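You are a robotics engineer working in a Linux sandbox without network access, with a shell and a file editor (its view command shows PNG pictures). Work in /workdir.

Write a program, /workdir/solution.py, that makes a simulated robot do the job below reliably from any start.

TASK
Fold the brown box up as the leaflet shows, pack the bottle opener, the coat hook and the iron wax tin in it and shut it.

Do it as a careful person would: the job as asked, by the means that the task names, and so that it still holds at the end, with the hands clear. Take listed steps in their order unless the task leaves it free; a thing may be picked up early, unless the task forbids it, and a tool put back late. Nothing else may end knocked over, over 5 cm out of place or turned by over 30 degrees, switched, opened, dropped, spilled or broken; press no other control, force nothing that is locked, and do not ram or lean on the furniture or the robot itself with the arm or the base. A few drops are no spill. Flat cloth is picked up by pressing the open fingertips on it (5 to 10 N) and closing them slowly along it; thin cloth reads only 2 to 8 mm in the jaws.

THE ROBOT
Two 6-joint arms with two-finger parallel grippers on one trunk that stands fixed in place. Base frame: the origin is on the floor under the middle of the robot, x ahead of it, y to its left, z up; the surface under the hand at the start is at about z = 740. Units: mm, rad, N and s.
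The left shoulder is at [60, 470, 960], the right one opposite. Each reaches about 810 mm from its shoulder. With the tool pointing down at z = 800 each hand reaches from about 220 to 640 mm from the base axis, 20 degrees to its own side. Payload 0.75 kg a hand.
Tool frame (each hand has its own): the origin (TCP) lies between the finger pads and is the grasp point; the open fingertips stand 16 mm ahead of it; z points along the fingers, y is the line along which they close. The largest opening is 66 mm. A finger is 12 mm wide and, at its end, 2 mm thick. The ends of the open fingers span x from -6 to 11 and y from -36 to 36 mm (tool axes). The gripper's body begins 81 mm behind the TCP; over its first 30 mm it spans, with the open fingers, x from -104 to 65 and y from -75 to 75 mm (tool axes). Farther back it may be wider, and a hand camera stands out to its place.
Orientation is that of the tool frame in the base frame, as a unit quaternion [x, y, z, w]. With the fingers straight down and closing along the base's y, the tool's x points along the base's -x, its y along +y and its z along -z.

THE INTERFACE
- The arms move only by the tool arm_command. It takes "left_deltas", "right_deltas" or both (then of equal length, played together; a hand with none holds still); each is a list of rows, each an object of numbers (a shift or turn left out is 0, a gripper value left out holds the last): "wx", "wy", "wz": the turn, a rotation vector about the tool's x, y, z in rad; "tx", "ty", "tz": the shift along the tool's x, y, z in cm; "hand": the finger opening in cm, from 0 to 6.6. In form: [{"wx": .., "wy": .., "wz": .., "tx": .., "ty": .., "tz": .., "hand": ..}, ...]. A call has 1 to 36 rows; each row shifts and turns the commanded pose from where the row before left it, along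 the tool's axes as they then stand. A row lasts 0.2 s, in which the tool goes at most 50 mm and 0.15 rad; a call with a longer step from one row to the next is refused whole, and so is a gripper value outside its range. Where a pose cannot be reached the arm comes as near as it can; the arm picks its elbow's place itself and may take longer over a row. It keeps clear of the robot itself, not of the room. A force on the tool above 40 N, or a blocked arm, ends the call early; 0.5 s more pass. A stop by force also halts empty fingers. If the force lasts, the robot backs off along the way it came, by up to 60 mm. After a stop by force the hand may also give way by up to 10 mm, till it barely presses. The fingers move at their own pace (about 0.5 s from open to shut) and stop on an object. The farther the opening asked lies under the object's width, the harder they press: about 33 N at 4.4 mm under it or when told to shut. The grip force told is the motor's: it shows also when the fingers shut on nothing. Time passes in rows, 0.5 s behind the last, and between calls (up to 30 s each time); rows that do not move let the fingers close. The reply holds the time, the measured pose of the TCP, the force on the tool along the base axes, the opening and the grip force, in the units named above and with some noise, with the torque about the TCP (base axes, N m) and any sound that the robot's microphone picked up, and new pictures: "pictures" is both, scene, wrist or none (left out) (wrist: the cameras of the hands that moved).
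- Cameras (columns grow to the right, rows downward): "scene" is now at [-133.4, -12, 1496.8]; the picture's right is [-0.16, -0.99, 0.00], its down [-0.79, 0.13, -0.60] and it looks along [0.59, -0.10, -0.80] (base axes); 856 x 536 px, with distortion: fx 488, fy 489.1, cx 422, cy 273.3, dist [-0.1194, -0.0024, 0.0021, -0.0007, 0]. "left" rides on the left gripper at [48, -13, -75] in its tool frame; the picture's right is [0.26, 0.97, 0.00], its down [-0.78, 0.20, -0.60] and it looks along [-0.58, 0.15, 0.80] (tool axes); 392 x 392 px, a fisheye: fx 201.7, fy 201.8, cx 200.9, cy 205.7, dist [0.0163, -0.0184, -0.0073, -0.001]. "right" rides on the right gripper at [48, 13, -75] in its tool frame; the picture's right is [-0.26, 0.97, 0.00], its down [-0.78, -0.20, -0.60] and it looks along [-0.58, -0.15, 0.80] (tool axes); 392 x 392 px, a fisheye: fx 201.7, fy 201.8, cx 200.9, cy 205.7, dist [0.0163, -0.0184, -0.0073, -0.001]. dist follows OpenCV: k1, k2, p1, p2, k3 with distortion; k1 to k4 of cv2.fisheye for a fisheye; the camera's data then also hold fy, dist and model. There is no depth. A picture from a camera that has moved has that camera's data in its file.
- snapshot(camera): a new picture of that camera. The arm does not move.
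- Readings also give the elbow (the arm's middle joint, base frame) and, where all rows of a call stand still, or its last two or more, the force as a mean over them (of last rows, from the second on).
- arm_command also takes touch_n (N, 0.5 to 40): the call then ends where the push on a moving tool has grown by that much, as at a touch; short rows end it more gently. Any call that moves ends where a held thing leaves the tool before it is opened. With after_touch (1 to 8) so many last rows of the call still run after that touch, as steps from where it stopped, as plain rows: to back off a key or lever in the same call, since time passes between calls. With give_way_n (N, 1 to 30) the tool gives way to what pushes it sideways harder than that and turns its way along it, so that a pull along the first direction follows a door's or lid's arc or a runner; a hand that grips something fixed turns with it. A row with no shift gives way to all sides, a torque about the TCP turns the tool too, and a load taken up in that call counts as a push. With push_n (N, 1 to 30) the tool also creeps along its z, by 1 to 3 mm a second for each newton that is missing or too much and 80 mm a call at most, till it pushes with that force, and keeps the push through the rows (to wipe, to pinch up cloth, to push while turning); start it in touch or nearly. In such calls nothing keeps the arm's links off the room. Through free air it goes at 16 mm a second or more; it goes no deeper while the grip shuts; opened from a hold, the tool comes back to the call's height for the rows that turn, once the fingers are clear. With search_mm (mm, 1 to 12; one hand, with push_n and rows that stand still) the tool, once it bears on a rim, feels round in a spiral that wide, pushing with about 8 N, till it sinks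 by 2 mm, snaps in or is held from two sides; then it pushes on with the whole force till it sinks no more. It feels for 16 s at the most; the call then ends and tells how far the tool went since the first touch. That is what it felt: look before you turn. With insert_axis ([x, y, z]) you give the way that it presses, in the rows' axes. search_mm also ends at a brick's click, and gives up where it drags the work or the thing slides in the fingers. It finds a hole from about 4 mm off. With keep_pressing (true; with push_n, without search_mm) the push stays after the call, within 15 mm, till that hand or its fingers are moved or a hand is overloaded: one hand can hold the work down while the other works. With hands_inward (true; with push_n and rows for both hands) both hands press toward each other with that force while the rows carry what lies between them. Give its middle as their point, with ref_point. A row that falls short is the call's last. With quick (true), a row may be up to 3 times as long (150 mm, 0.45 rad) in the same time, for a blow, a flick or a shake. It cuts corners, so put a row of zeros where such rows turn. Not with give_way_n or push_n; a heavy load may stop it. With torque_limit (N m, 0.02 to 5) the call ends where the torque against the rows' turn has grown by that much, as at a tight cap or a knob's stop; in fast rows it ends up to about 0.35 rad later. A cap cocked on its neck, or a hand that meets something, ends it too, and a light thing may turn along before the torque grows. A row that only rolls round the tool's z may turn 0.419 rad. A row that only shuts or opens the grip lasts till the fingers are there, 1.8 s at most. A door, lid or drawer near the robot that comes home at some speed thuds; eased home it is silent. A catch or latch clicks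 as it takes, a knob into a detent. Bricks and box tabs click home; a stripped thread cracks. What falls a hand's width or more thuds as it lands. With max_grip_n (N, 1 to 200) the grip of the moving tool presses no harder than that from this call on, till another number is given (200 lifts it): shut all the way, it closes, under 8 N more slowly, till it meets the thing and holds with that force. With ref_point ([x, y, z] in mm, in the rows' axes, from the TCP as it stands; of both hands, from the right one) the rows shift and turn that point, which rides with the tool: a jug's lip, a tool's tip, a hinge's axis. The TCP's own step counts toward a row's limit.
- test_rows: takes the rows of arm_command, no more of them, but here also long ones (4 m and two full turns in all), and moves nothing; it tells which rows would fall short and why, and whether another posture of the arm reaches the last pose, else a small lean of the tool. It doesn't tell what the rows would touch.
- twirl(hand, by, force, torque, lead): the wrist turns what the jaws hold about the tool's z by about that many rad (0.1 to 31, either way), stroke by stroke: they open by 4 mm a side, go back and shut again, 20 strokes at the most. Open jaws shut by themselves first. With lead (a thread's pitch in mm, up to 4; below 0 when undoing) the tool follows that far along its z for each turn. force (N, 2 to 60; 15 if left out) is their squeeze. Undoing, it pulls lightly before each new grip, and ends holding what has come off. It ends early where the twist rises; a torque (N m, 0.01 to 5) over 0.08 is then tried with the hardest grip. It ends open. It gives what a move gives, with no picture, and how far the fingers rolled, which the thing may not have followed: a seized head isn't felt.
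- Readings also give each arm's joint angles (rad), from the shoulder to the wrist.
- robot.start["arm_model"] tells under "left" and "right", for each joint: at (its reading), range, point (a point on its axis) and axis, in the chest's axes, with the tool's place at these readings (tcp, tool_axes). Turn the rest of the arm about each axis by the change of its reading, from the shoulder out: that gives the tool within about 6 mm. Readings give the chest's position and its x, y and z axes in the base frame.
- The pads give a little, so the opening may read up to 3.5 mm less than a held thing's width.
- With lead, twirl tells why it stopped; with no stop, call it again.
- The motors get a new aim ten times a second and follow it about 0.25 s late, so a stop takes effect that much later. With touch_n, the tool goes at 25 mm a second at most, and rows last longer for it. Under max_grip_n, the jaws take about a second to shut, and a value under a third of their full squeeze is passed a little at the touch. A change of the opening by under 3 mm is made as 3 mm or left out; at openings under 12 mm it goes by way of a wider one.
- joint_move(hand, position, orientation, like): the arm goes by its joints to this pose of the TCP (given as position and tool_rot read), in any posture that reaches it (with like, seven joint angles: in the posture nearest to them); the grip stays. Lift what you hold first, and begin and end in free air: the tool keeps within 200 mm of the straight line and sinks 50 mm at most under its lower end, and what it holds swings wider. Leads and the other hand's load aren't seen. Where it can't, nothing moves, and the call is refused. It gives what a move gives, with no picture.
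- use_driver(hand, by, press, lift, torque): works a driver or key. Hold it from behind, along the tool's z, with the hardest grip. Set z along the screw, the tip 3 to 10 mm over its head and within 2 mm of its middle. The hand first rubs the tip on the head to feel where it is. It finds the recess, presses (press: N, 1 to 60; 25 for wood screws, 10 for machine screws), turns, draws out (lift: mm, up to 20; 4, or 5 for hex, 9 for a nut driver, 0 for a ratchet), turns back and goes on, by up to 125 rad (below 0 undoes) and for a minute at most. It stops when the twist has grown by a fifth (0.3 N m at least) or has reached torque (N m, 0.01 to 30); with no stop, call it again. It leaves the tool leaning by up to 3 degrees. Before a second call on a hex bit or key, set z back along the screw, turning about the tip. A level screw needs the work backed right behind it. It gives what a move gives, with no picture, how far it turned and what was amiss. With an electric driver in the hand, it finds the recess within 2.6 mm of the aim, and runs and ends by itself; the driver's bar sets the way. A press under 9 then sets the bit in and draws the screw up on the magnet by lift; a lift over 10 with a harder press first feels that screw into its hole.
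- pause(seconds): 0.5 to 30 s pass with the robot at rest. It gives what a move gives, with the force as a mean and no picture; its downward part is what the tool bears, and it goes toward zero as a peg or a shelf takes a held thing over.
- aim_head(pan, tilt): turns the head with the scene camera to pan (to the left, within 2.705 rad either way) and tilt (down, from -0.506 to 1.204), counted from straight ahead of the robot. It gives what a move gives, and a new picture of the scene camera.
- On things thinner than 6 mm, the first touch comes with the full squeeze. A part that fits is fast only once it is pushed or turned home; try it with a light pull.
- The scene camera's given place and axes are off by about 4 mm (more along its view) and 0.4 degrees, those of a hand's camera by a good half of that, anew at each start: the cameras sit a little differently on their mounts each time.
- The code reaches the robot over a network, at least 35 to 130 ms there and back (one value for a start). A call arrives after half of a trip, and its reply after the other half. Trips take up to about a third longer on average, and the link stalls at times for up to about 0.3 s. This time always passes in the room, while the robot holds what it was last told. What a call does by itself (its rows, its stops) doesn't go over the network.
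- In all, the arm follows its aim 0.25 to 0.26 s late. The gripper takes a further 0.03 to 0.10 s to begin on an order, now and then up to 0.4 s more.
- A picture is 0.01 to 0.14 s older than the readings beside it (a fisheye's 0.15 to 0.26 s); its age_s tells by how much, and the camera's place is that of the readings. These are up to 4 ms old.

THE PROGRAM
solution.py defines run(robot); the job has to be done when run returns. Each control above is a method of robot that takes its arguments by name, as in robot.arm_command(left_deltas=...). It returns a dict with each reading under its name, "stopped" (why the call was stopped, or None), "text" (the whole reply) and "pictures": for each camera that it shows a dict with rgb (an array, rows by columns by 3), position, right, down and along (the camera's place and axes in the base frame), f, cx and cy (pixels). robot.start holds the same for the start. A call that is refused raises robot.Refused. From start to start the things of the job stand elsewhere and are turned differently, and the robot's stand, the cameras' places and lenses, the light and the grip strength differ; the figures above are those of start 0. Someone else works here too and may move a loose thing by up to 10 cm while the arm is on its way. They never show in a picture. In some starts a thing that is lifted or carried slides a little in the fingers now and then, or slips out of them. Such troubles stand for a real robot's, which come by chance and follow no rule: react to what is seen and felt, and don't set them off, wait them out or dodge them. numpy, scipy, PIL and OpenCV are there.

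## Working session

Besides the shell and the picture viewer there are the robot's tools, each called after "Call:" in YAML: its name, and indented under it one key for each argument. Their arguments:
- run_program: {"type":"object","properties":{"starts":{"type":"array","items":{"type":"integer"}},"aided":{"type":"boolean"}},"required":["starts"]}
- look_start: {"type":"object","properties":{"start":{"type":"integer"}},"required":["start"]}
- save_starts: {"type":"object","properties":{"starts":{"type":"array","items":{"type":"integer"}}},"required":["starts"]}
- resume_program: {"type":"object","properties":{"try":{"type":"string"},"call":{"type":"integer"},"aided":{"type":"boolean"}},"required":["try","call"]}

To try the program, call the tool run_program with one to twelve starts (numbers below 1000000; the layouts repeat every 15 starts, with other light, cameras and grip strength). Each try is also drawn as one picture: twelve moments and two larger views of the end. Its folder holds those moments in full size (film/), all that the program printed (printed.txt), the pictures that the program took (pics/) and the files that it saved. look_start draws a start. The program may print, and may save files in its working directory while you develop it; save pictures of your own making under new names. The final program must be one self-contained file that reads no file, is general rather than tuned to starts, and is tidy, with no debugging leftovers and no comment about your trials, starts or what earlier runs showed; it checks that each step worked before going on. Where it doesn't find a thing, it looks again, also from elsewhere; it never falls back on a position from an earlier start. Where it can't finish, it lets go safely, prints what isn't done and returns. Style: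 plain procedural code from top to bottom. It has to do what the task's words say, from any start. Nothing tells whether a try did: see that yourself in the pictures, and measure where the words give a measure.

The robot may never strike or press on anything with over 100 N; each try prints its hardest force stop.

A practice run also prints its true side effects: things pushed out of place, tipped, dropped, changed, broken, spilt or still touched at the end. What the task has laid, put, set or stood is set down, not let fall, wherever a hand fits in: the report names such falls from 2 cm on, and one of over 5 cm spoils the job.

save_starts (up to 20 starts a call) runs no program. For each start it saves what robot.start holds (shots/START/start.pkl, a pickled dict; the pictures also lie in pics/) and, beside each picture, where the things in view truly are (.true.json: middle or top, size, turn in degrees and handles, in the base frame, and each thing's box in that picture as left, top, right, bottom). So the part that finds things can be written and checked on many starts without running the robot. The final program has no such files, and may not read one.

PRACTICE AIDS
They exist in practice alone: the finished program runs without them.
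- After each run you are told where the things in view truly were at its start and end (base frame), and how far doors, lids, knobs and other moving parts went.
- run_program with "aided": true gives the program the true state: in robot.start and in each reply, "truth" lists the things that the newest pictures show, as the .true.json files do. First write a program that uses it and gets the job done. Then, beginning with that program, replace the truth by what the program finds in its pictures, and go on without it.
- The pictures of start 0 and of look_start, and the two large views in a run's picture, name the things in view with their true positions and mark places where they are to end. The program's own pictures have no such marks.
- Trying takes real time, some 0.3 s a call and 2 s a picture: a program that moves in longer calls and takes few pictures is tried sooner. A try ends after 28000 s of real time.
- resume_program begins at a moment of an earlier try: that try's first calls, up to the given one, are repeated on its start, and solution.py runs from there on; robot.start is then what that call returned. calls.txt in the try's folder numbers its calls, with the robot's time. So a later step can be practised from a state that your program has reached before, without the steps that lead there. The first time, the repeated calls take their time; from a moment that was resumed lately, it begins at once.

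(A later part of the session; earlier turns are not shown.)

```bash
cd /workdir; ls; wc -l src/*.py; cat dev/mk.sh; cat dev/x.py; cat src/a_head.py src/b_arm.py
```

```text
__pycache__
dev
pics
runs
shots
solution.py
src
start0
   75 src/a_head.py
  252 src/b_arm.py
   93 src/c_box.py
  184 src/d_see.py
  115 src/e_prep.py
  178 src/f_fold.py
   94 src/g_shut.py
  222 src/h_pack.py
   33 src/i_run.py
 1246 total
cd /workdir && cat src/[a-y]_*.py dev/harness.py ${1:-dev/x.py} > solution.py && python3 -m py_compile solution.py
def run(robot):
    begin(robot); DEV.stop = 'folding the sides'
    work(0); place_box(392, 190, 14)
"""Fold the brown mailer box as its leaflet shows, pack the three things in it and shut it.

Lengths are in mm and angles in degrees, but joint angles in rad. The box's frame has its origin on the
table under the middle of the floor; u runs along the front wall, away from the robot, and v toward the lid.
"""
from types import SimpleNamespace

import cv2
import numpy as np
from scipy.ndimage import map_coordinates
from scipy.spatial.transform import Rotation

TABLE = 740.0
CARD = 3.0
DOWN = np.diag([-1.0, 1.0, -1.0])

job = SimpleNamespace()
box = SimpleNamespace()
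left = SimpleNamespace(name="left", side=1)
right = SimpleNamespace(name="right", side=-1)


class Trouble(Exception):
    """A step did not work."""


class Stopped(Trouble):
    """The robot ended a move early."""


# ---------------------------------------------------------------- geometry

def vec(*numbers):
    return np.array(numbers, float)


def spin(axis, rad):
    c, s = np.cos(rad), np.sin(rad)
    i, j = (axis + 1) % 3, (axis + 2) % 3
    turn = np.eye(3)
    turn[i, i] = turn[j, j] = c
    turn[j, i], turn[i, j] = s, -s
    return turn


def about_x(degrees):
    return spin(0, np.radians(degrees))


def about_y(degrees):
    return spin(1, np.radians(degrees))


def about_z(degrees):
    return spin(2, np.radians(degrees))


def turned(degrees):
    """The rotation with this rotation vector."""
    return cv2.Rodrigues(np.radians(np.asarray(degrees, float)))[0]


def turn_between(axes, other):
    """The rotation vector (rad) from one orientation to another, in the first one's axes."""
    return Rotation.from_matrix(axes.T @ other).as_rotvec()


def blend(axes, other, part):
    return axes @ cv2.Rodrigues(part * turn_between(axes, other))[0]


def leaning(turn, to_x=0.0, to_y=0.0):
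    """Fingers down and turned about the vertical, then the hand's top leant toward y and toward x."""
    return about_y(to_x) @ about_x(-to_y) @ about_z(turn) @ DOWN


# ---------------------------------------------------------------- the arms

ELBOW = vec(59.55, 0, 300)
UPPER_ARM, FOREARM, WRIST = np.linalg.norm(ELBOW), 300.0, 200.0
KINK = np.arctan2(ELBOW[0], ELBOW[2])
TOOL_AXES = np.array([[0.0, 0, 1], [0, 1, 0], [-1, 0, 0]])
REACH = 597.0
STIFFNESS = vec(60, 265, 227, 15, 40, 10) * 1000     # N mm / rad
OPEN = 66.0
# An arm's errors: six joint zeros, the shoulder's place and lean, its camera's place and turn.
ERROR_SPREAD = vec(1, 0.8, 0.8, 3, 3, 3, 4, 4, 3, 0.3, 0.3, 1.5, 1.5, 1.5, 0.25, 0.25, 0.25)


def press(newtons):
    return vec(0, 0, -newtons)


def shoulder(arm):
    return vec(60, 470 * arm.side, 960)


def chain(q):
    """From the shoulder: the tool's place and axes, and a point and the axis of each joint."""
    waist = spin(2, q[0])
    upper = waist @ spin(1, q[1])
    fore = upper @ spin(1, q[2] - np.pi / 2)
    rolled = fore @ spin(0, q[3])
    hand = rolled @ spin(1, q[4]) @ spin(0, q[5])
    elbow = upper @ ELBOW
    wrist = elbow + FOREARM * fore[:, 0]
    points = np.array([np.zeros(3), np.zeros(3), elbow, wrist, wrist, wrist])
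    axes = np.array([waist[:, 2], waist[:, 1], waist[:, 1], fore[:, 0], rolled[:, 1], hand[:, 0]])
    return wrist + WRIST * hand[:, 0], hand @ TOOL_AXES, points, axes


def unchain(place, axes):
    """The joint angles for a tool's pose given from the shoulder."""
    wrist = place - WRIST * axes[:, 2]
    span = min(np.linalg.norm(wrist), UPPER_ARM + FOREARM - 0.01)
    waist = np.arctan2(wrist[1], wrist[0])
    elbow = KINK + np.arccos((span ** 2 - UPPER_ARM ** 2 - FOREARM ** 2) / (2 * UPPER_ARM * FOREARM))
    lift = (np.arctan2(np.hypot(wrist[0], wrist[1]), wrist[2]) - KINK
            - np.arccos((span ** 2 + UPPER_ARM ** 2 - FOREARM ** 2) / (2 * UPPER_ARM * span)))
    m = (spin(2, waist) @ spin(1, lift + elbow - np.pi / 2)).T @ axes @ TOOL_AXES.T
    return vec(waist, lift, elbow, np.arctan2(m[1, 0], -m[2, 0]), np.arccos(np.clip(m[0, 0], -1, 1)),
               np.arctan2(m[0, 1], m[0, 2]))


def told_pose(arm, q):
    """The tool's pose as the robot reckons it."""
    place, axes = chain(q)[:2]
    return place + shoulder(arm), axes


def true_pose(arm, q):
    place, axes = chain(q + np.radians(arm.error[:6]))[:2]
    lean = turned([*arm.error[9:11], 0])
    return shoulder(arm) + arm.error[6:9] + lean @ place, lean @ axes


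def joints_for(arm, place, axes):
    """The joint readings at which the tool truly has this pose, or None if the arm cannot take it."""
    lean = turned([*arm.error[9:11], 0])
    place, axes = lean.T @ (place - shoulder(arm) - arm.error[6:9]), lean.T @ axes
    q = unchain(place, axes) - np.radians(arm.error[:6])
    if np.linalg.norm(place - WRIST * axes[:, 2]) > REACH or abs(q[3]) > 2.2 or not 0.12 < q[4] < 2.15 or abs(q[5]) > 2.98:
        return None
    return q


def read_joints(arm):
    axes = Rotation.from_quat(job.reply[arm.name + "_tool_rot"]).as_matrix()
    return unchain(job.reply[arm.name + "_position"] - shoulder(arm), axes)


def read_gap(arm):
    return job.reply[arm.name + "_finger_gap"]


def fingertip(finger, gap):
    """In the tool's frame, the inner edge of a finger's end (finger -1 or 1) or the point between them (0)."""
    return vec(2.5, finger * gap / 2, 16)


def read_tip(arm, finger):
    place, axes = true_pose(arm, read_joints(arm))
    return place + axes @ fingertip(finger, read_gap(arm))


def tip_drop(axes):
    """How far the lowest corner of a leaning finger's end lies under its middle."""
    return 5.5 * abs(axes[2, 0]) + 2 * abs(axes[2, 1])


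def tip_height(arm, q, finger, gap):
    place, axes = true_pose(arm, q)
    return (place + axes @ fingertip(finger, gap))[2] - tip_drop(axes) - TABLE


def home(arm):
    """Take the arm to its resting pose, from which its commanded pose is known."""
    place = vec(330, 400 * arm.side, 1000)
    job.reply = job.robot.joint_move(hand=arm.name, position=place.tolist(), orientation=[0, 1, 0, 0])
    arm.command = place, DOWN
    arm.q = arm.aim = unchain(place - shoulder(arm), DOWN)
    arm.way, arm.trim, arm.push = np.zeros(6), np.zeros(3), np.zeros(3)
    arm.gap = read_gap(arm)


def softness(q, way, push, tip):
    """How far beyond q the joints' command has to lie: for the arm's weight, its friction and the push."""
    place, axes, points, joint_axes = chain(q)
    torque = lambda at, force: np.cross(joint_axes, at - points) @ force
    load = (torque(place - 108 * axes[:, 2], press(1)) + torque(points[3], press(0.56))
            + torque(points[2], press(0.94)) * vec(0, 1, 0, 0, 0, 0)) / 1000
    sag = vec(0, -1.7, -1.8, 0, 1.7, 0) - vec(0, 21.4, 19.5, 88, 62, 0) * load
    play = vec(5.7, 2.5, 6.3, 2, 1.3, 5) + vec(0, 11.2, 2.9, 0, 0, 0) * np.abs(load)
    return (sag + play * way) / 1000 + torque(place + axes @ tip, push) / STIFFNESS


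def rows_to(arm, q, push, tip):
    """Rows that bring the soft joints to q while the tool's point `tip` presses with the force `push`."""
    place, axes = chain(q)[:2]
    aim = unchain(place + arm.trim, axes)
    arm.way = np.clip(arm.way + (aim - arm.aim) / 0.0007, -1, 1)
    arm.q, arm.aim, arm.push = q, aim, push
    begin, end = arm.command, told_pose(arm, aim + softness(aim, arm.way, push, tip))
    count = 1 + int(max(np.linalg.norm(end[0] - begin[0]) / 49, np.linalg.norm(turn_between(begin[1], end[1])) / 0.147))
    rows = []
    for part in np.arange(1, count + 1) / count:
        place, axes = begin[0] + part * (end[0] - begin[0]), blend(begin[1], end[1], part)
        step = *turn_between(arm.command[1], axes), *(arm.command[1].T @ (place - arm.command[0]) / 10)
        rows.append(dict(zip(("wx", "wy", "wz", "tx", "ty", "tz"), map(float, step))))
        arm.command = place, axes
    return rows


def note(reply):
    job.reply = reply
    job.clicks += reply["text"].count("click")


def wait(seconds):
    note(job.robot.pause(seconds=seconds))


def send(arm, rows, **options):
    for first in range(0, len(rows), 36):
        note(job.robot.arm_command(**{arm.name + "_deltas": rows[first:first + 36]}, **options))
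        if "left the tool" in (job.reply["stopped"] or "") and len(rows) - first <= 36:
            # Something slid out from between the fingers. That cut the call short and reset both arms' commands.
            for each in (left, right):
                note(job.robot.joint_move(hand=each.name, position=each.command[0].tolist(),
                                          orientation=Rotation.from_matrix(each.command[1]).as_quat().tolist()))
            note(job.robot.arm_command(**{arm.name + "_deltas": [dict(hand=float(arm.gap) / 10), {}]}))
        if job.reply["stopped"] or "measured one" in job.reply["text"] or "out of reach" in job.reply["text"]:
            raise Stopped(f"the {arm.name} arm was stopped on its way")


def send_both(left_rows, right_rows):
    count = max(len(left_rows), len(right_rows))
    send(left, (left_rows + [{}] * count)[:count], right_deltas=(right_rows + [{}] * count)[:count])


def learn_trim(arm):
    """After a move through free air: make up for a part of what the hand fell short."""
    short = chain(arm.q)[0] - chain(read_joints(arm))[0]
    arm.trim = arm.trim + 0.4 * np.clip(short, -3, 3)


def plan(arm, stops, finger=0, pace=10.0):
    """Rows that lead a fingertip in straight lines, `pace` mm to the row, through stops that give any of
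    its place `at`, the tool's `axes`, the `gap` and the force `push`."""
    place, axes = true_pose(arm, arm.q)
    now = dict(at=place + axes @ fingertip(finger, arm.gap), axes=axes, gap=arm.gap, push=arm.push)
    poses = []
    for stop in stops:
        goal = {**now, **stop}
        count = 1 + int(max(np.linalg.norm(goal["at"] - now["at"]) / pace, abs(goal["gap"] - now["gap"]) / max(pace, 3.01),
                            np.linalg.norm(turn_between(now["axes"], goal["axes"])) / min(0.125, 0.014 * pace)))
        for part in np.arange(1, count + 1) / count:
            at, gap, push = (now[key] + part * (goal[key] - now[key]) for key in ("at", "gap", "push"))
            axes = blend(now["axes"], goal["axes"], part)
            q = joints_for(arm, at - axes @ fingertip(finger, gap), axes)
            if q is None:
                raise Trouble(f"the {arm.name} hand cannot reach {at.round()}")
            poses.append((q, push, gap))
        now = goal
    rows, sent_gap = [], arm.gap
    for q, push, gap in poses:
        rows += rows_to(arm, q, push, fingertip(finger, gap))
    # The fingers are quicker than the arm, so they get their orders one row later.
    if now["gap"] != arm.gap:
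        rows.append({})
    for row, (_, _, gap) in zip(rows[-len(poses):], poses):
        if gap != sent_gap and (min(abs(gap - now["gap"]), abs(gap - sent_gap)) >= 3 or gap == now["gap"]):
            row["hand"], sent_gap = float(gap) / 10, gap
    arm.gap = now["gap"]
    return rows


def move(arm, *stops, finger=0, pace=10.0, **options):
    send(arm, plan(arm, stops, finger, pace), **options)


def swing(arm, at, axes, gap=None, finger=0):
    """Go through free air by the joints."""
    gap = arm.gap if gap is None else gap
    begin, end = arm.q, joints_for(arm, at - axes @ fingertip(finger, gap), axes)
    if end is None:
        raise Trouble(f"the {arm.name} hand cannot reach {at.round()}")
    poses = [chain(begin + part * (end - begin))[:2] for part in np.linspace(0, 1, 11)]
    count = 1 + int(10 * max(max(np.linalg.norm(b[0] - a[0]) / 42, np.linalg.norm(turn_between(a[1], b[1])) / 0.135)
                             for a, b in zip(poses, poses[1:])))
    rows = []
    for part in [*np.arange(1, count) / count, 1 - 0.3 / count, 1]:
        rows += rows_to(arm, begin + part * (end - begin), np.zeros(3), np.zeros(3))
    if gap != arm.gap:
        rows[0]["hand"], arm.gap = float(gap) / 10, gap
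    send(arm, rows)
    learn_trim(arm)


def least_lean(arm, poses, least=0):
    """The least lean toward the arm's own side at which it reaches all of poses(lean), each (fingertips' place, axes)."""
    for lean in range(least, 42, 2):
        if all(joints_for(arm, at - axes @ fingertip(0, 0) + vec(3, -5 * arm.side, 0), axes) is not None
               for at, axes in poses(lean * arm.side)):
            return lean * arm.side
    raise Trouble(f"the box is out of the {arm.name} hand's reach")


def rise(arm, by, **stop):
    place, axes = true_pose(arm, arm.q)
    move(arm, dict(at=place + axes @ fingertip(0, 0) - by * axes[:, 2], push=np.zeros(3), **stop), pace=30)


def park(arm):
    at = vec(330, 400 * arm.side, 984)
    if np.linalg.norm(read_tip(arm, 0) - at) > 40:
        swing(arm, at, DOWN, OPEN)


def withdraw():
    """Let go of everything, draw both hands back and take them to their resting poses."""
    for arm in (right, left):
        height = job.reply[arm.name + "_position"][2] - TABLE
        back = [dict(tz=-2.5)] * int(np.clip((170 - height) / 25, 0, 5))
        note(job.robot.arm_command(**{arm.name + "_deltas": [dict(hand=min(read_gap(arm) + 24, OPEN) / 10), {}, {}] + back}))
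    for arm in (right, left):
        home(arm)
```

```bash
cd /workdir; cat src/c_box.py src/d_see.py
```

```text
# ---------------------------------------------------------------- the box

HALF_LENGTH, HALF_WIDTH, WALL = 91.5, 76.6, 49.0
EAR_CREASE, WING_CREASE = 73.3, 87.0
LID_CREASE, FLAP_CREASE, TOP_CREASE, INNER_CREASE = 125.5, 268.5, -125.6, -132.4
SIDE_END, INNER_END, WING_END, FLAP_END = 140.0, -177.7, 126.8, 307.7


def make_panels():
    """For each panel: its parent, a point on its crease and the way across it, and its outline on the flat blank."""
    def both_halves(points):
        return points + [(-u, v) for u, v in points[::-1]]

    panels = {
        "floor": (None, None, None, both_halves([(HALF_LENGTH, -HALF_WIDTH), (HALF_LENGTH, HALF_WIDTH)])),
        "front": ("floor", (0, -HALF_WIDTH), (0, -1), both_halves([(HALF_LENGTH, TOP_CREASE), (HALF_LENGTH, -HALF_WIDTH)])),
        "top": ("front", (0, TOP_CREASE), (0, -1), both_halves([(88, INNER_CREASE), (88, TOP_CREASE)])),
        "inner": ("top", (0, INNER_CREASE), (0, -1),
                  both_halves([(31.5, INNER_END), (33, -180.5), (67, -180.5), (68.5, INNER_END), (86, INNER_END), (88, INNER_CREASE)])),
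        "back": ("floor", (0, HALF_WIDTH), (0, 1), both_halves([(HALF_LENGTH, HALF_WIDTH), (HALF_LENGTH, LID_CREASE)])),
        "lid": ("back", (0, LID_CREASE), (0, 1), both_halves([(WING_CREASE, LID_CREASE), (WING_CREASE, FLAP_CREASE)])),
        "flap": ("lid", (0, FLAP_CREASE), (0, 1), both_halves([(81, FLAP_CREASE), (70, FLAP_END)])),
    }
    for name, s in (("near", -1), ("far", 1)):
        side = [(HALF_LENGTH, -EAR_CREASE), (SIDE_END, -EAR_CREASE), (SIDE_END, EAR_CREASE), (HALF_LENGTH, EAR_CREASE)]
        ear = [(94.7, EAR_CREASE), (137.8, EAR_CREASE), (137.8, 110.5), (127.3, 130.3), (94.7, 130.3)]
        wing = [(WING_CREASE, 130), (105, 141.7), (118, 158.5), (WING_END, 177), (WING_END, 246.7), (WING_CREASE, 260)]
        panels[name] = "floor", (s * HALF_LENGTH, 0), (s, 0), [(s * u, v) for u, v in side]
        panels[name + " wing"] = "lid", (s * WING_CREASE, 0), (s, 0), [(s * u, v) for u, v in wing]
        for end, t in (("front", -1), ("back", 1)):
            panels[f"{name} {end} ear"] = name, (0, t * EAR_CREASE), (0, t), [(s * u, t * v) for u, v in ear]
    return panels


def make_rims():
    """Points along the panels' outlines: the panel's number, the point, the way along, and whether it is a corner."""
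    rows = []
    for number, (*_, outline) in enumerate(PANELS.values()):
        corners = np.array(outline, float)
        for a, b in zip(corners, np.roll(corners, -1, 0)):
            length = np.linalg.norm(b - a)
            for s in [0, *np.linspace(3, length - 3, max(0, int(length / 4) - 1))]:
                rows.append((number, *(a + (b - a) * s / length), *((b - a) / length), s == 0))
    rows = np.array(rows)
    return rows[:, 0].astype(int), rows[:, 1:3], rows[:, 3:5], rows[:, 5] > 0


PANELS = make_panels()
NUMBER = {name: number for number, name in enumerate(PANELS)}
RIM_PANEL, RIM_POINT, RIM_WAY, RIM_CORNER = make_rims()


def panel_frames(folds):
    """Axes and origins that take the flat blank's points to where its panels stand."""
    axes, origins = [about_z(box.pose[2])], [vec(box.pose[0], box.pose[1], TABLE)]
    for (parent, crease, across, _), fold in zip(list(PANELS.values())[1:], folds[1:]):
        pivot, turn = vec(*crease, CARD / 2), turned(fold * vec(across[1], -across[0], 0))
        origins.append(origins[NUMBER[parent]] + axes[NUMBER[parent]] @ (pivot - turn @ pivot))
        axes.append(axes[NUMBER[parent]] @ turn)
    return np.array(axes), np.array(origins)


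def rim_points():
    """The outlines' points on the card's outer and inner face, and their ways, in the base frame."""
    axes, origins = panel_frames(box.folds)
    axes = axes[RIM_PANEL]
    outer = origins[RIM_PANEL] + np.einsum("nij,nj->ni", axes[:, :, :2], RIM_POINT)
    return np.stack([outer, outer + CARD * axes[:, :, 2]]), np.einsum("nij,nj->ni", axes[:, :, :2], RIM_WAY)


def on_box(u, v, z):
    return vec(box.pose[0], box.pose[1], TABLE) + about_z(box.pose[2]) @ vec(u, v, z)


def box_axes(turn, to_u=0.0, to_v=0.0):
    return about_z(box.pose[2]) @ leaning(turn, to_u, to_v)


def on_panel(name, u, v, off, folds):
    """Where a point of the flat blank lies, `off` mm off the card's outer face, with these creases folded anew."""
    axes, origins = panel_frames([folds.get(panel, fold) for panel, fold in zip(PANELS, box.folds)])
    return origins[NUMBER[name]] + axes[NUMBER[name]] @ vec(u, v, -off)


def fold_of(name):
    return box.folds[NUMBER[name]]


def set_folds(folds):
    for name, fold in folds.items():
        box.folds[NUMBER[name]] = fold


# ---------------------------------------------------------------- seeing

SCENE_SPREAD = vec(5, 5, 8, 0.5, 0.5, 0.5)


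def make_view(picture, arm=None):
    """A picture with its camera, and maps of where it shows card and where the blue table."""
    smooth = cv2.GaussianBlur(picture["rgb"].astype(np.float32), (0, 0), 0.6)
    tone = (smooth[..., 0] - smooth[..., 2]) / (smooth[..., 0] + smooth[..., 2] + 20)
    bright = smooth.mean(2)
    return SimpleNamespace(
        arm=arm, q=read_joints(arm) if arm else None, rgb=smooth, tone=tone, bright=bright, card=(tone > 0.06) & (bright > 50),
        table=tone < -0.06 + 0.085 * np.clip((bright - 70) / 70, 0, 1),
        place=np.array(picture["position"], float), axes=np.array([picture[k] for k in ("right", "down", "along")], float).T,
        focal=vec(picture["f"], picture["fy"]), middle=vec(picture["cx"], picture["cy"]), lens=picture["dist"])


def snapshot(arm=None):
    name = arm.name if arm else "scene"
    return make_view(job.robot.snapshot(camera=name)["pictures"][name], arm)


def look_from(arm, at, axes):
    swing(arm, at, axes, OPEN)
    wait(0.5)
    return snapshot(arm)


def camera(view):
    """Where the view's camera truly was."""
    place, axes, error = view.place, view.axes, job.scene_error
    if view.arm:
        (told_place, told_axes), (tool_place, tool_axes) = told_pose(view.arm, view.q), true_pose(view.arm, view.q)
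        turn = tool_axes @ told_axes.T
        place, axes, error = tool_place + turn @ (place - told_place), turn @ axes, view.arm.error[11:]
    return place + axes @ error[:3], axes @ turned(error[3:])


def project(view, points):
    place, axes = camera(view)
    local, k = (points - place) @ axes, view.lens
    if view.arm:
        radius = np.linalg.norm(local[..., :2], axis=-1, keepdims=True) + 1e-9
        angle = np.minimum(np.arctan2(radius, local[..., 2:]), 1.3)
        flat = local[..., :2] / radius * angle * np.polyval([k[3], k[2], k[1], k[0], 1], angle ** 2)
    else:
        x, y = local[..., 0] / local[..., 2], local[..., 1] / local[..., 2]
        r2 = np.minimum(x * x + y * y, 2.0)
        gain = np.polyval([k[4], k[1], k[0], 1], r2)
        flat = np.stack([x * gain + 2 * k[2] * x * y + k[3] * (r2 + 2 * x * x),
                         y * gain + 2 * k[3] * x * y + k[2] * (r2 + 2 * y * y)], -1)
    return flat * view.focal + view.middle


def sample(image, pixels, order=0):
    return map_coordinates(image.astype(np.float32, copy=False), [pixels[..., 1], pixels[..., 0]], order=order)


def silhouette(view):
    """The part of the picture that the box should cover."""
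    mask, pixels = np.zeros(view.tone.shape, np.uint8), project(view, rim_points()[0])
    for number in range(len(PANELS)):
        outer, inner = np.round(16 * pixels[:, RIM_PANEL == number]).astype(np.int32)
        for face in (outer, inner, (outer + inner) // 2):
            cv2.fillPoly(mask, [face.copy()], 1, shift=4)
    return mask


def match_rims(view, reach):
    """Where the box's silhouette meets the table, within `reach` pixels of where it should:
    the outline's points (face and number), the pixels found and the ways out of the box."""
    points, ways = rim_points()
    pixels = project(view, points)
    along = project(view, points[0] + ways) - pixels[0]
    out = along[:, ::-1] * vec(1, -1) / (np.linalg.norm(along, axis=1, keepdims=True) + 1e-9)
    mask, middle = silhouette(view), pixels.mean(0)
    clear = 2.5 + np.abs(((pixels[1] - middle) * out).sum(1, keepdims=True))
    ahead, behind = sample(mask, middle + clear * out), sample(mask, middle - clear * out)
    number = np.nonzero((ahead != behind) & ~RIM_CORNER & (np.linalg.norm(along, axis=1) > 0.15))[0]
    out = (out * (behind - ahead)[:, None])[number]
    face = (((pixels[1] - pixels[0])[number] * out).sum(1) > 0).astype(int)
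    steps = np.arange(-reach - 3, reach + 3.1, 0.5)
    line = pixels[face, number][:, None] + steps[:, None] * out[:, None]
    tone = sample(view.tone, line, 1)
    fall, steps = tone[:, 4:-6] - tone[:, 6:-4], steps[5:-5]
    edge = (tone[:, :-10] > 0.05) & (tone[:, :-10] - tone[:, 10:] > 0.09) & (sample(view.table, line[:, 10:]) > 0)
    best = np.argmax(edge * fall * (1 - 0.5 * np.abs(steps) / (reach + 1)), 1)
    rows = np.nonzero((best > 0) & (best < len(steps) - 1))[0]
    before, peak, after = (fall[rows, best[rows] + k] for k in (-1, 0, 1))
    shift = steps[best[rows]] + 0.5 * np.clip(0.5 * (before - after) / np.minimum(before - 2 * peak + after, -1e-6), -1, 1)
    return (face[rows], number[rows]), pixels[face, number][rows] + shift[:, None] * out[rows], out[rows]


def fit(views, unknowns, reaches, touches=()):
    """Adjust the unknowns, each (array, index, spread), till the box's silhouette fits the views and the
    touches, each (arm, joints, finger, gap), lie on the card. Gives the number of outline points that fit."""
    spread = vec(*(unknown[2] for unknown in unknowns))
    change = np.zeros(len(unknowns))

    def misses():
        points = rim_points()[0]
        return np.concatenate([[tip_height(*touch) - CARD for touch in touches]] +
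                              [((project(view, points[which]) - found) * out).sum(1)
                               for view, (which, found, out) in zip(views, matches)])

    for reach in reaches:
        matches = [match_rims(view, reach) for view in views]
        miss, slopes = misses(), []
        for array, index, _ in unknowns:
            array[index] += 0.01
            slopes.append((misses() - miss) / 0.01)
            array[index] -= 0.01
        slopes, step, scale = np.array(slopes), np.zeros(len(unknowns)), 0.2 + 0.15 * reach
        for _ in range(4):
            weight = 1 / (scale ** 2 + (miss + step @ slopes) ** 2) / 6
            weight[:len(touches)] = 8
            weighted = slopes * weight
            step = -np.linalg.solve(weighted @ slopes.T + np.diag(spread ** -2), weighted @ miss + change / spread ** 2)
        change += step
        for (array, index, _), by in zip(unknowns, step):
            array[index] += by
    return int((np.abs(misses()) < 0.8).sum())


def unknown(array, spreads):
    return [(array, index, spread) for index, spread in enumerate(spreads)]


def from_above(view, image, step, height, area):
    """The picture laid on a level area (least and most x, least and most y), with rows along x, and each cell's place."""
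    x, y = np.meshgrid(np.arange(*area[:2], step), np.arange(*area[2:], step), indexing="ij")
    places = np.stack([x, y, np.full(x.shape, height)], -1)
    return sample(image, project(view, places), 1), places


def around(place, by):
    return place[0] - by, place[0] + by, place[1] - by, place[1] + by


def search_box(view):
    """Try the box's silhouette, turned every way, all over the table in the head's picture."""
    step, size, guess = 4.0, 81, box.pose[:2].copy()
    likeness, places = from_above(view, view.card.astype(np.float32) - view.table, step, TABLE, (60, 820, -560, 700))
    likeness = cv2.copyMakeBorder(likeness, size, size - 1, size, size - 1, cv2.BORDER_CONSTANT)
    matches = []
    for turn in range(-75, 76, 3):
        box.pose[:] = *guess, turn
        shape = from_above(view, silhouette(view), step, TABLE, around(guess - 0.01, step * size - 0.1))[0]
        margin = cv2.dilate(shape, np.ones((9, 9), np.uint8)) - shape
        score = cv2.matchTemplate(likeness, shape - margin, cv2.TM_CCORR) / (shape.sum() + margin.sum())
        matches.append((score.max(), *places[np.unravel_index(score.argmax(), score.shape)][:2], turn))
    box.pose[:] = max(matches)[1:]


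def scan_fold(views, name):
    """Take the angle of a crease at which the box's silhouette covers the most card and the least table."""
    scores = []
    for angle in range(0, 121, 4):
        set_folds({name: angle})
        masks = [silhouette(view) > 0 for view in views]
        scores.append(sum(view.card[mask].sum() - view.table[mask].sum() for view, mask in zip(views, masks)))
    set_folds({name: 4 * np.argmax(scores)})


def locate(*arms, folds=()):
    """Measure anew, from the head and these hands, where the box stands and how far the named creases are folded."""
    wait(0.5)
    views, before = [snapshot()] + [snapshot(arm) for arm in arms], box.folds.copy()
    for most_table in (0.05, 0.15):
        count = fit(views, unknown(box.pose, (10, 10, 5)), (14, 9, 6, 4, 3, 2))
        if folds:
            for name in folds:
                scan_fold(views, name)
            count = fit(views, unknown(box.pose, (5, 5, 3)) + [(box.folds, NUMBER[name], 5) for name in folds], (5, 4, 3, 2))
        mask = silhouette(views[0]) > 0
        dev("seen", count, f"{views[0].table[mask].mean():.3f} {views[0].card[mask].mean():.2f}", box.pose, *(f"{name}:{fold_of(name):.1f}" for name in folds))
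        keep("seen", (views, box.pose, box.folds))
        if views[0].table[mask].mean() < most_table and views[0].card[mask].mean() > 0.25:
            return views
        box.folds[:] = before
        search_box(views[0])
    raise Trouble("the box is not to be seen")
```

```bash
cd /workdir; cat src/e_prep.py src/f_fold.py
```

```text
# ---------------------------------------------------------------- getting ready

# Poses over the blank for the left hand (mirrored for the right): x, y, height, turn, lean toward x and y.
SURVEY = [(340, 160, 120, 80, 0, 8), (400, 110, 100, 20, -18, 20), (330, 40, 80, -40, 15, 10), (400, 200, 90, -90, 12, -10),
          (390, 60, 120, -140, -15, 26), (350, 130, 70, -190, 0, 0), (420, 150, 60, -100, -25, 6)]


def touch_card(arm, at, axes, finger):
    """Feel for the card with one fingertip."""
    swing(arm, at + vec(0, 0, 40), axes, OPEN, finger)
    move(arm, dict(at=at + vec(0, 0, 12)), finger=finger)
    learn_trim(arm)
    for height in range(8, -14, -2):
        move(arm, dict(at=at + vec(0, 0, height)), finger=finger, pace=1.5)
        if read_tip(arm, finger)[2] - at[2] - height > 3:
            touch = arm, read_joints(arm), finger, read_gap(arm)
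            rise(arm, 50)
            return touch
    raise Trouble(f"the {arm.name} hand does not feel the blank")


def check_unmoved():
    before = box.pose.copy()
    locate()
    if np.abs(box.pose - before).max() > 8:
        raise Trouble("the blank has been moved")


def survey(arm):
    """Learn where the hand truly is, from its camera's views of the flat blank and a touch."""
    arm.error[:] = 0
    views = locate()
    for x, y, height, turn, to_x, to_y in SURVEY:
        at = vec(x, y if arm is left else 90 - 0.7 * y, TABLE + height)
        pose = lambda lean: [(at, leaning(turn * arm.side, to_x, lean))]
        views.append(look_from(arm, *pose(least_lean(arm, pose, to_y))[0]))
    rise(arm, 40)
    check_unmoved()
    unknowns = unknown(arm.error, ERROR_SPREAD)
    if arm is left:
        unknowns += unknown(box.pose, (10, 10, 3)) + unknown(job.scene_error, SCENE_SPREAD)
    fit(views, unknowns, (30, 30, 22, 15, 10, 6, 4, 3, 2))
    at = on_box(-50, 50 * arm.side, CARD)
    pose = lambda lean: [(at, box_axes(-90 * arm.side, 8, lean))]
    touch = touch_card(arm, *pose(least_lean(arm, pose))[0], arm.side)
    park(arm)
    dev("touch", f"{tip_height(*touch):.1f}")
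    count = fit(views, unknowns, (4, 3, 2, 2), [touch])
    dev("survey", f"{tip_height(*touch):.1f}", arm.error, box.pose, count)
    keep("survey_" + arm.name, (views, touch))
    check_unmoved()
    if count < 400:
        raise Trouble(f"the {arm.name} hand's pictures do not fit the blank")


def hold_down(arm, u, v, turn, least, force=18, height=CARD, poses=()):
    """Press the fingertips on card that lies level. Gives their places for these further poses of the box."""
    way = [vec(x, y, TABLE) + about_z(yaw) @ vec(u, v, height) for x, y, yaw in (box.pose, *poses)]
    axes = leaning(turn, 0, least_lean(arm, lambda lean: [(at, leaning(turn, 0, lean)) for at in way], least))
    way = [at + vec(0, 0, tip_drop(axes)) for at in way]
    swing(arm, way[0] + vec(0, 0, 90), axes, 4.0)
    move(arm, dict(at=way[0] + vec(0, 0, 12)), pace=20)
    learn_trim(arm)
    move(arm, dict(at=way[0]), dict(push=press(force)), pace=4)
    return way


def let_up(arm):
    move(arm, dict(at=read_tip(arm, 0) + vec(0, 0, 4), push=press(0)))
    rise(arm, 90)


def drag_blank(x, y):
    """Press both hands on the flat blank, and slide it."""
    poses = np.linspace(box.pose, (x, y, 0), 35)[1:]
    park(right)
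    ways = hold_down(left, 0, 150, 90, 0, 10, poses=poses), hold_down(right, 0, -150, -90, 10, 10, poses=poses)
    send_both(*(plan(arm, [dict(at=at, push=press(10) + 3 * (at - before) / np.linalg.norm(at - before))
                           for before, at in zip(way, way[1:])], pace=40) for arm, way in zip((left, right), ways)))
    box.pose[:] = x, y, 0
    let_up(right)
    park(right)
    let_up(left)


def carry_box(x, y):
    """Take the box by its near side, and slide it."""
    def grip(fold):
        return dict(at=on_panel("near", -HALF_LENGTH - 26, 0, -CARD / 2, dict(near=fold)), axes=box_axes(-90))

    begin = grip(fold_of("near"))
    park(right)
    swing(left, begin["at"] + vec(0, 0, 75), begin["axes"], 30.0)
    move(left, begin, pace=20)
    learn_trim(left)
    move(left, dict(gap=0.0), max_grip_n=15)
    box.pose[:] = x, y, 0
    move(left, grip(90), pace=12)
    move(left, dict(gap=24.0))
    rise(left, 75)


def place_box(x, y, slack=12):
    """See that the box stands square at this place."""
    for _ in range(4):
        if np.linalg.norm(box.pose[:2] - (x, y)) < slack and abs(box.pose[2]) < slack / 3.5:
            return
        if fold_of("near") < 65:
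            drag_blank(x, y)
        else:
            carry_box(x, y)
        locate(left)
    raise Trouble("the box does not slide to its place")



# ---------------------------------------------------------------- folding

def curl(arm, name, along, inset, stage):
    """Pin the flat card `inset` mm inside a crease with one finger, take the edge beyond the crease with the other
    one and roll the hand: stage 0 lifts a flat panel, 1 bends it further, 2 squeezes it right over, 3 lays it flat."""
    _, crease, (du, dv), _ = PANELS[name]
    pin, turn, roll = -(du + dv), -90 * abs(du), (44, 46, 43, 34)[stage] + 10 * (name == "top")
    at = on_box(crease[0] - inset * du + along * abs(dv), crease[1] - inset * dv + along * abs(du), CARD)
    inward = about_z(box.pose[2]) @ vec(-du, -dv, 0) * 2

    def rolled(angle, lean):
        return turned(about_z(box.pose[2]) @ vec(dv, -du, 0) * angle) @ box_axes(turn, -abs(lean * dv), lean * abs(du))

    lean = least_lean(arm, lambda lean: [(at - rolled(angle, lean) @ vec(0, 33 * pin, 0), rolled(angle, lean)) for angle in (-7.5, roll)])
    at[2] += 5.5 * np.sin(np.radians(abs(lean)))
    swing(arm, at + vec(0, 0, 85) - 3 * inward, rolled(5, lean), OPEN, pin)
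    move(arm, dict(at=at + vec(0, 0, 8) - 3 * inward, axes=rolled(-2.5, lean)), finger=pin, pace=20)
    learn_trim(arm)
    move(arm, dict(at=at + vec(0, 0, 4)), finger=pin, pace=4)
    move(arm, dict(at=at), dict(push=press(17)), finger=pin, pace=4)
    if stage == 0:
        # Roll the outer finger down onto the table, then back till it has just left it.
        angle, lowest = -2.5, np.inf
        while angle > -7 and read_tip(arm, -pin)[2] < lowest - 0.45:
            angle, lowest = angle - 1, read_tip(arm, -pin)[2]
            move(arm, dict(at=at, axes=rolled(angle, lean)), finger=pin)
        while angle < 0 and read_tip(arm, -pin)[2] < lowest + 0.25:
            angle, lowest = angle + 0.5, min(lowest, read_tip(arm, -pin)[2])
            move(arm, dict(at=at, axes=rolled(angle, lean)), finger=pin)
        dev("level", angle, read_tip(arm, -pin)[2] - lowest)
    move(arm, dict(push=press(17) + inward), finger=pin)
    if stage == 3:
        move(arm, *(dict(at=at, axes=rolled(angle, lean), gap=gap) for angle, gap in ((14, 60), (29, 52), (34, 41), (31, 29), (17, 21))),
             finger=pin, pace=4, max_grip_n=15)
    else:
        send(arm, [dict(hand=(inset + 18) / 10), {}, {}], max_grip_n=(9, 6, 6)[stage])
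    for angle in ((10, 20, 30, roll), (roll / 2, roll), (roll / 2, roll), ())[stage]:
        arm.gap = read_gap(arm)
        move(arm, dict(at=at, axes=rolled(angle, lean), push=press(17 - angle / 15) + inward), finger=pin, pace=(2.5, 3, 4)[stage])
        if stage == 0 and read_gap(arm) < inset + 26:
            break
    while stage == 2 and read_gap(arm) > 10.5:
        before = arm.gap = read_gap(arm)
        gap = max(before - 9, 7.5)
        move(arm, dict(at=at, axes=rolled(min(roll, 40 + gap / 2.5), lean), gap=gap), finger=pin, max_grip_n=10)
        if read_gap(arm) > before - 2:
            break
    wait((1, 4, 8, 1.5)[stage])
    dev("held")
    arm.gap = read_gap(arm)
    move(arm, dict(at=at, push=press(7)), dict(gap=OPEN), dict(axes=rolled(roll / 2, lean), at=at + vec(0, 0, 8), push=press(0)), finger=pin, pace=7)
    rise(arm, 90)


def fold_over(name, along, length, goal, place):
    """With the box at this place, curl a panel in strokes till it stays folded by `goal` degrees."""
    for _ in range(9):
        locate(left, folds=[name])
        fold = fold_of(name)
        if fold >= goal:
            return
        place_box(*place, 28 if fold > 4 else 14)
        stage = int(fold > 5) + int(fold > 24 and goal > 50) + int(fold > 62 and goal > 85)
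        inset = min(60 - length * np.cos(np.radians(max(fold - 6, 0))), 22 if stage else 12)
        curl(left, name, along, length + 6 if stage == 3 else inset, stage)
    raise Trouble(f"the {name} panel does not stay folded")


def fold_ear(s, t, furthest):
    """Take an ear between the fingers, turn it in far beyond square and let it set."""
    side = "far" if s > 0 else "near"
    name = f"{side} {'back' if t > 0 else 'front'} ear"
    tilt, rest = max(fold_of(side), 87), 0.63 * (furthest - 14)
    if fold_of(name) >= rest:
        return

    def pose(angle, tilt, lean):
        at = on_panel(name, s * (HALF_LENGTH + 30), t * (EAR_CREASE + 42), -CARD / 2, {name: angle, side: tilt})
        return at, box_axes(s * t * (angle - 90), 0, lean)

    def reached(angle, tilt):
        return dict(zip(("at", "axes"), pose(angle, tilt, least_lean(left, lambda lean: [pose(angle, tilt, lean)]))))

    begin = reached(fold_of(name), fold_of(side))
    way = [reached(angle, tilt) for angle in np.linspace(fold_of(name), furthest, 11)]
    swing(left, begin["at"] - 60 * begin["axes"][:, 2], begin["axes"], 30.0)
    move(left, begin, pace=20)
    learn_trim(left)
    move(left, dict(gap=7.0), max_grip_n=10)
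    move(left, *way, pace=9)
    move(left, dict(gap=0.0))
    wait(7)
    dev("ear", read_gap(left))
    caught = read_gap(left) > 1.2
    move(left, dict(gap=7.0))
    move(left, *(reached(angle, tilt) for angle in np.linspace(furthest, rest, 6)[1:]), pace=9)
    move(left, dict(gap=20.0))
    rise(left, 60)
    if not caught:
        raise Trouble(f"the {name} was missed")
    set_folds({name: rest})


def reach_in(arm, at, axes, gap, finger, back):
    """Bring a fingertip down beside its place, `back` mm (box axes) from it, and then to it."""
    before = at + about_z(box.pose[2]) @ vec(*back)
    swing(arm, before + vec(0, 0, 85), axes, gap, finger)
    move(arm, dict(at=before + vec(0, 0, 8)), finger=finger, pace=20)
    learn_trim(arm)
    move(arm, dict(at=before), dict(at=at), finger=finger, pace=4)


def roll_front():
    """Push the front wall upright with one finger, roll the inner wall over the ears with the other and squeeze them together."""
    lean = least_lean(right, lambda lean: [(on_box(0, 12 - HALF_WIDTH, 15), box_axes(0, lean, 0))])
    angles = np.linspace(np.clip(fold_of("front") - 8, 12, 70), 86, 6)
    pushes = [on_panel("front", 0, -HALF_WIDTH - 40, 0, dict(front=angle)) for angle in angles]
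    reach_in(right, pushes[0], box_axes(0, 0, -45), OPEN, -1, (0, -34, 0))
    for at, angle in zip(pushes[1:], angles[1:]):
        move(right, dict(at=at, push=-2.2 * box_axes(0, 0, angle)[:, 2]), finger=-1, pace=5)
    # The inner finger's way round the inner crease, as (v, height), the height of the outer one and the press.
    for v, height, outer, force in ((-42, 78, 41, 0), (-42, 62, 39, 1), (-42, 50, 26, 4), (-43, 41, 18, 5), (-45, 30, 12, 5),
                                    (-45, 17, 7, 5), (-45, 4, 2, 5), (-54, 4, 3, 3)):
        span = vec(v + HALF_WIDTH + 2.5, height - outer)
        roll = np.degrees(np.arctan2(span[1], span[0]))
        move(right, dict(at=on_box(0, -HALF_WIDTH - 2.5, outer), axes=box_axes(0, lean * (1 - roll / 45), -roll), gap=np.linalg.norm(span),
                         push=press(force) + about_z(box.pose[2]) @ vec(0, 1.5, 0) * (force > 0)), finger=-1, pace=4, max_grip_n=20)
    move(right, dict(gap=4), max_grip_n=40)
    # Rocking the hand walks the tabs over the floor to their slots.
    for roll in (7, 12, 0) * 5:
        right.gap = read_gap(right)
        move(right, dict(at=on_box(0, -HALF_WIDTH - 2.5, 3), axes=box_axes(0, lean, -roll), push=press(2)), finger=-1, pace=4)
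        if read_gap(right) < 9.5:
            break
    wait(2)
    dev("held")
    right.gap = read_gap(right)
    move(right, dict(gap=min(right.gap + 18, OPEN)))
    rise(right, 80)


def fold_sides():
    fold_over("near", 10, 48.5, 74, (392, 190))
    fold_over("far", 10, 48.5, 74, (365, 215))


def fold_ears():
    locate(left, folds=["near", "far"])
    place_box(372, 115)
    for s in (1, -1):
        hold_down(right, -45 * s, -168, -90, 30)
        fold_ear(s, -1, 118)
        fold_ear(s, 1, 118)
        let_up(right)
    park(right)


def crease_front():
    fold_over("top", 5, 52, 78, (365, 170))
    fold_over("front", 5, 51, 14, (365, 170))


def lock_front():
    locate(left, folds=["front"])
    place_box(368, 100)
    hold_down(left, 0, 42, 90, 30)
    job.clicks = 0
    DEV.quiet, DEV.all = False, True
    roll_front()
    DEV.quiet, DEV.all = True, False
    park(right)
    let_up(left)
    if not job.clicks:
        raise Trouble("the front wall's tabs did not click home")
    set_folds({"front": 90, "top": 83, "inner": 97, "near": 89, "far": 89, "near front ear": 90, "far front ear": 90})
```

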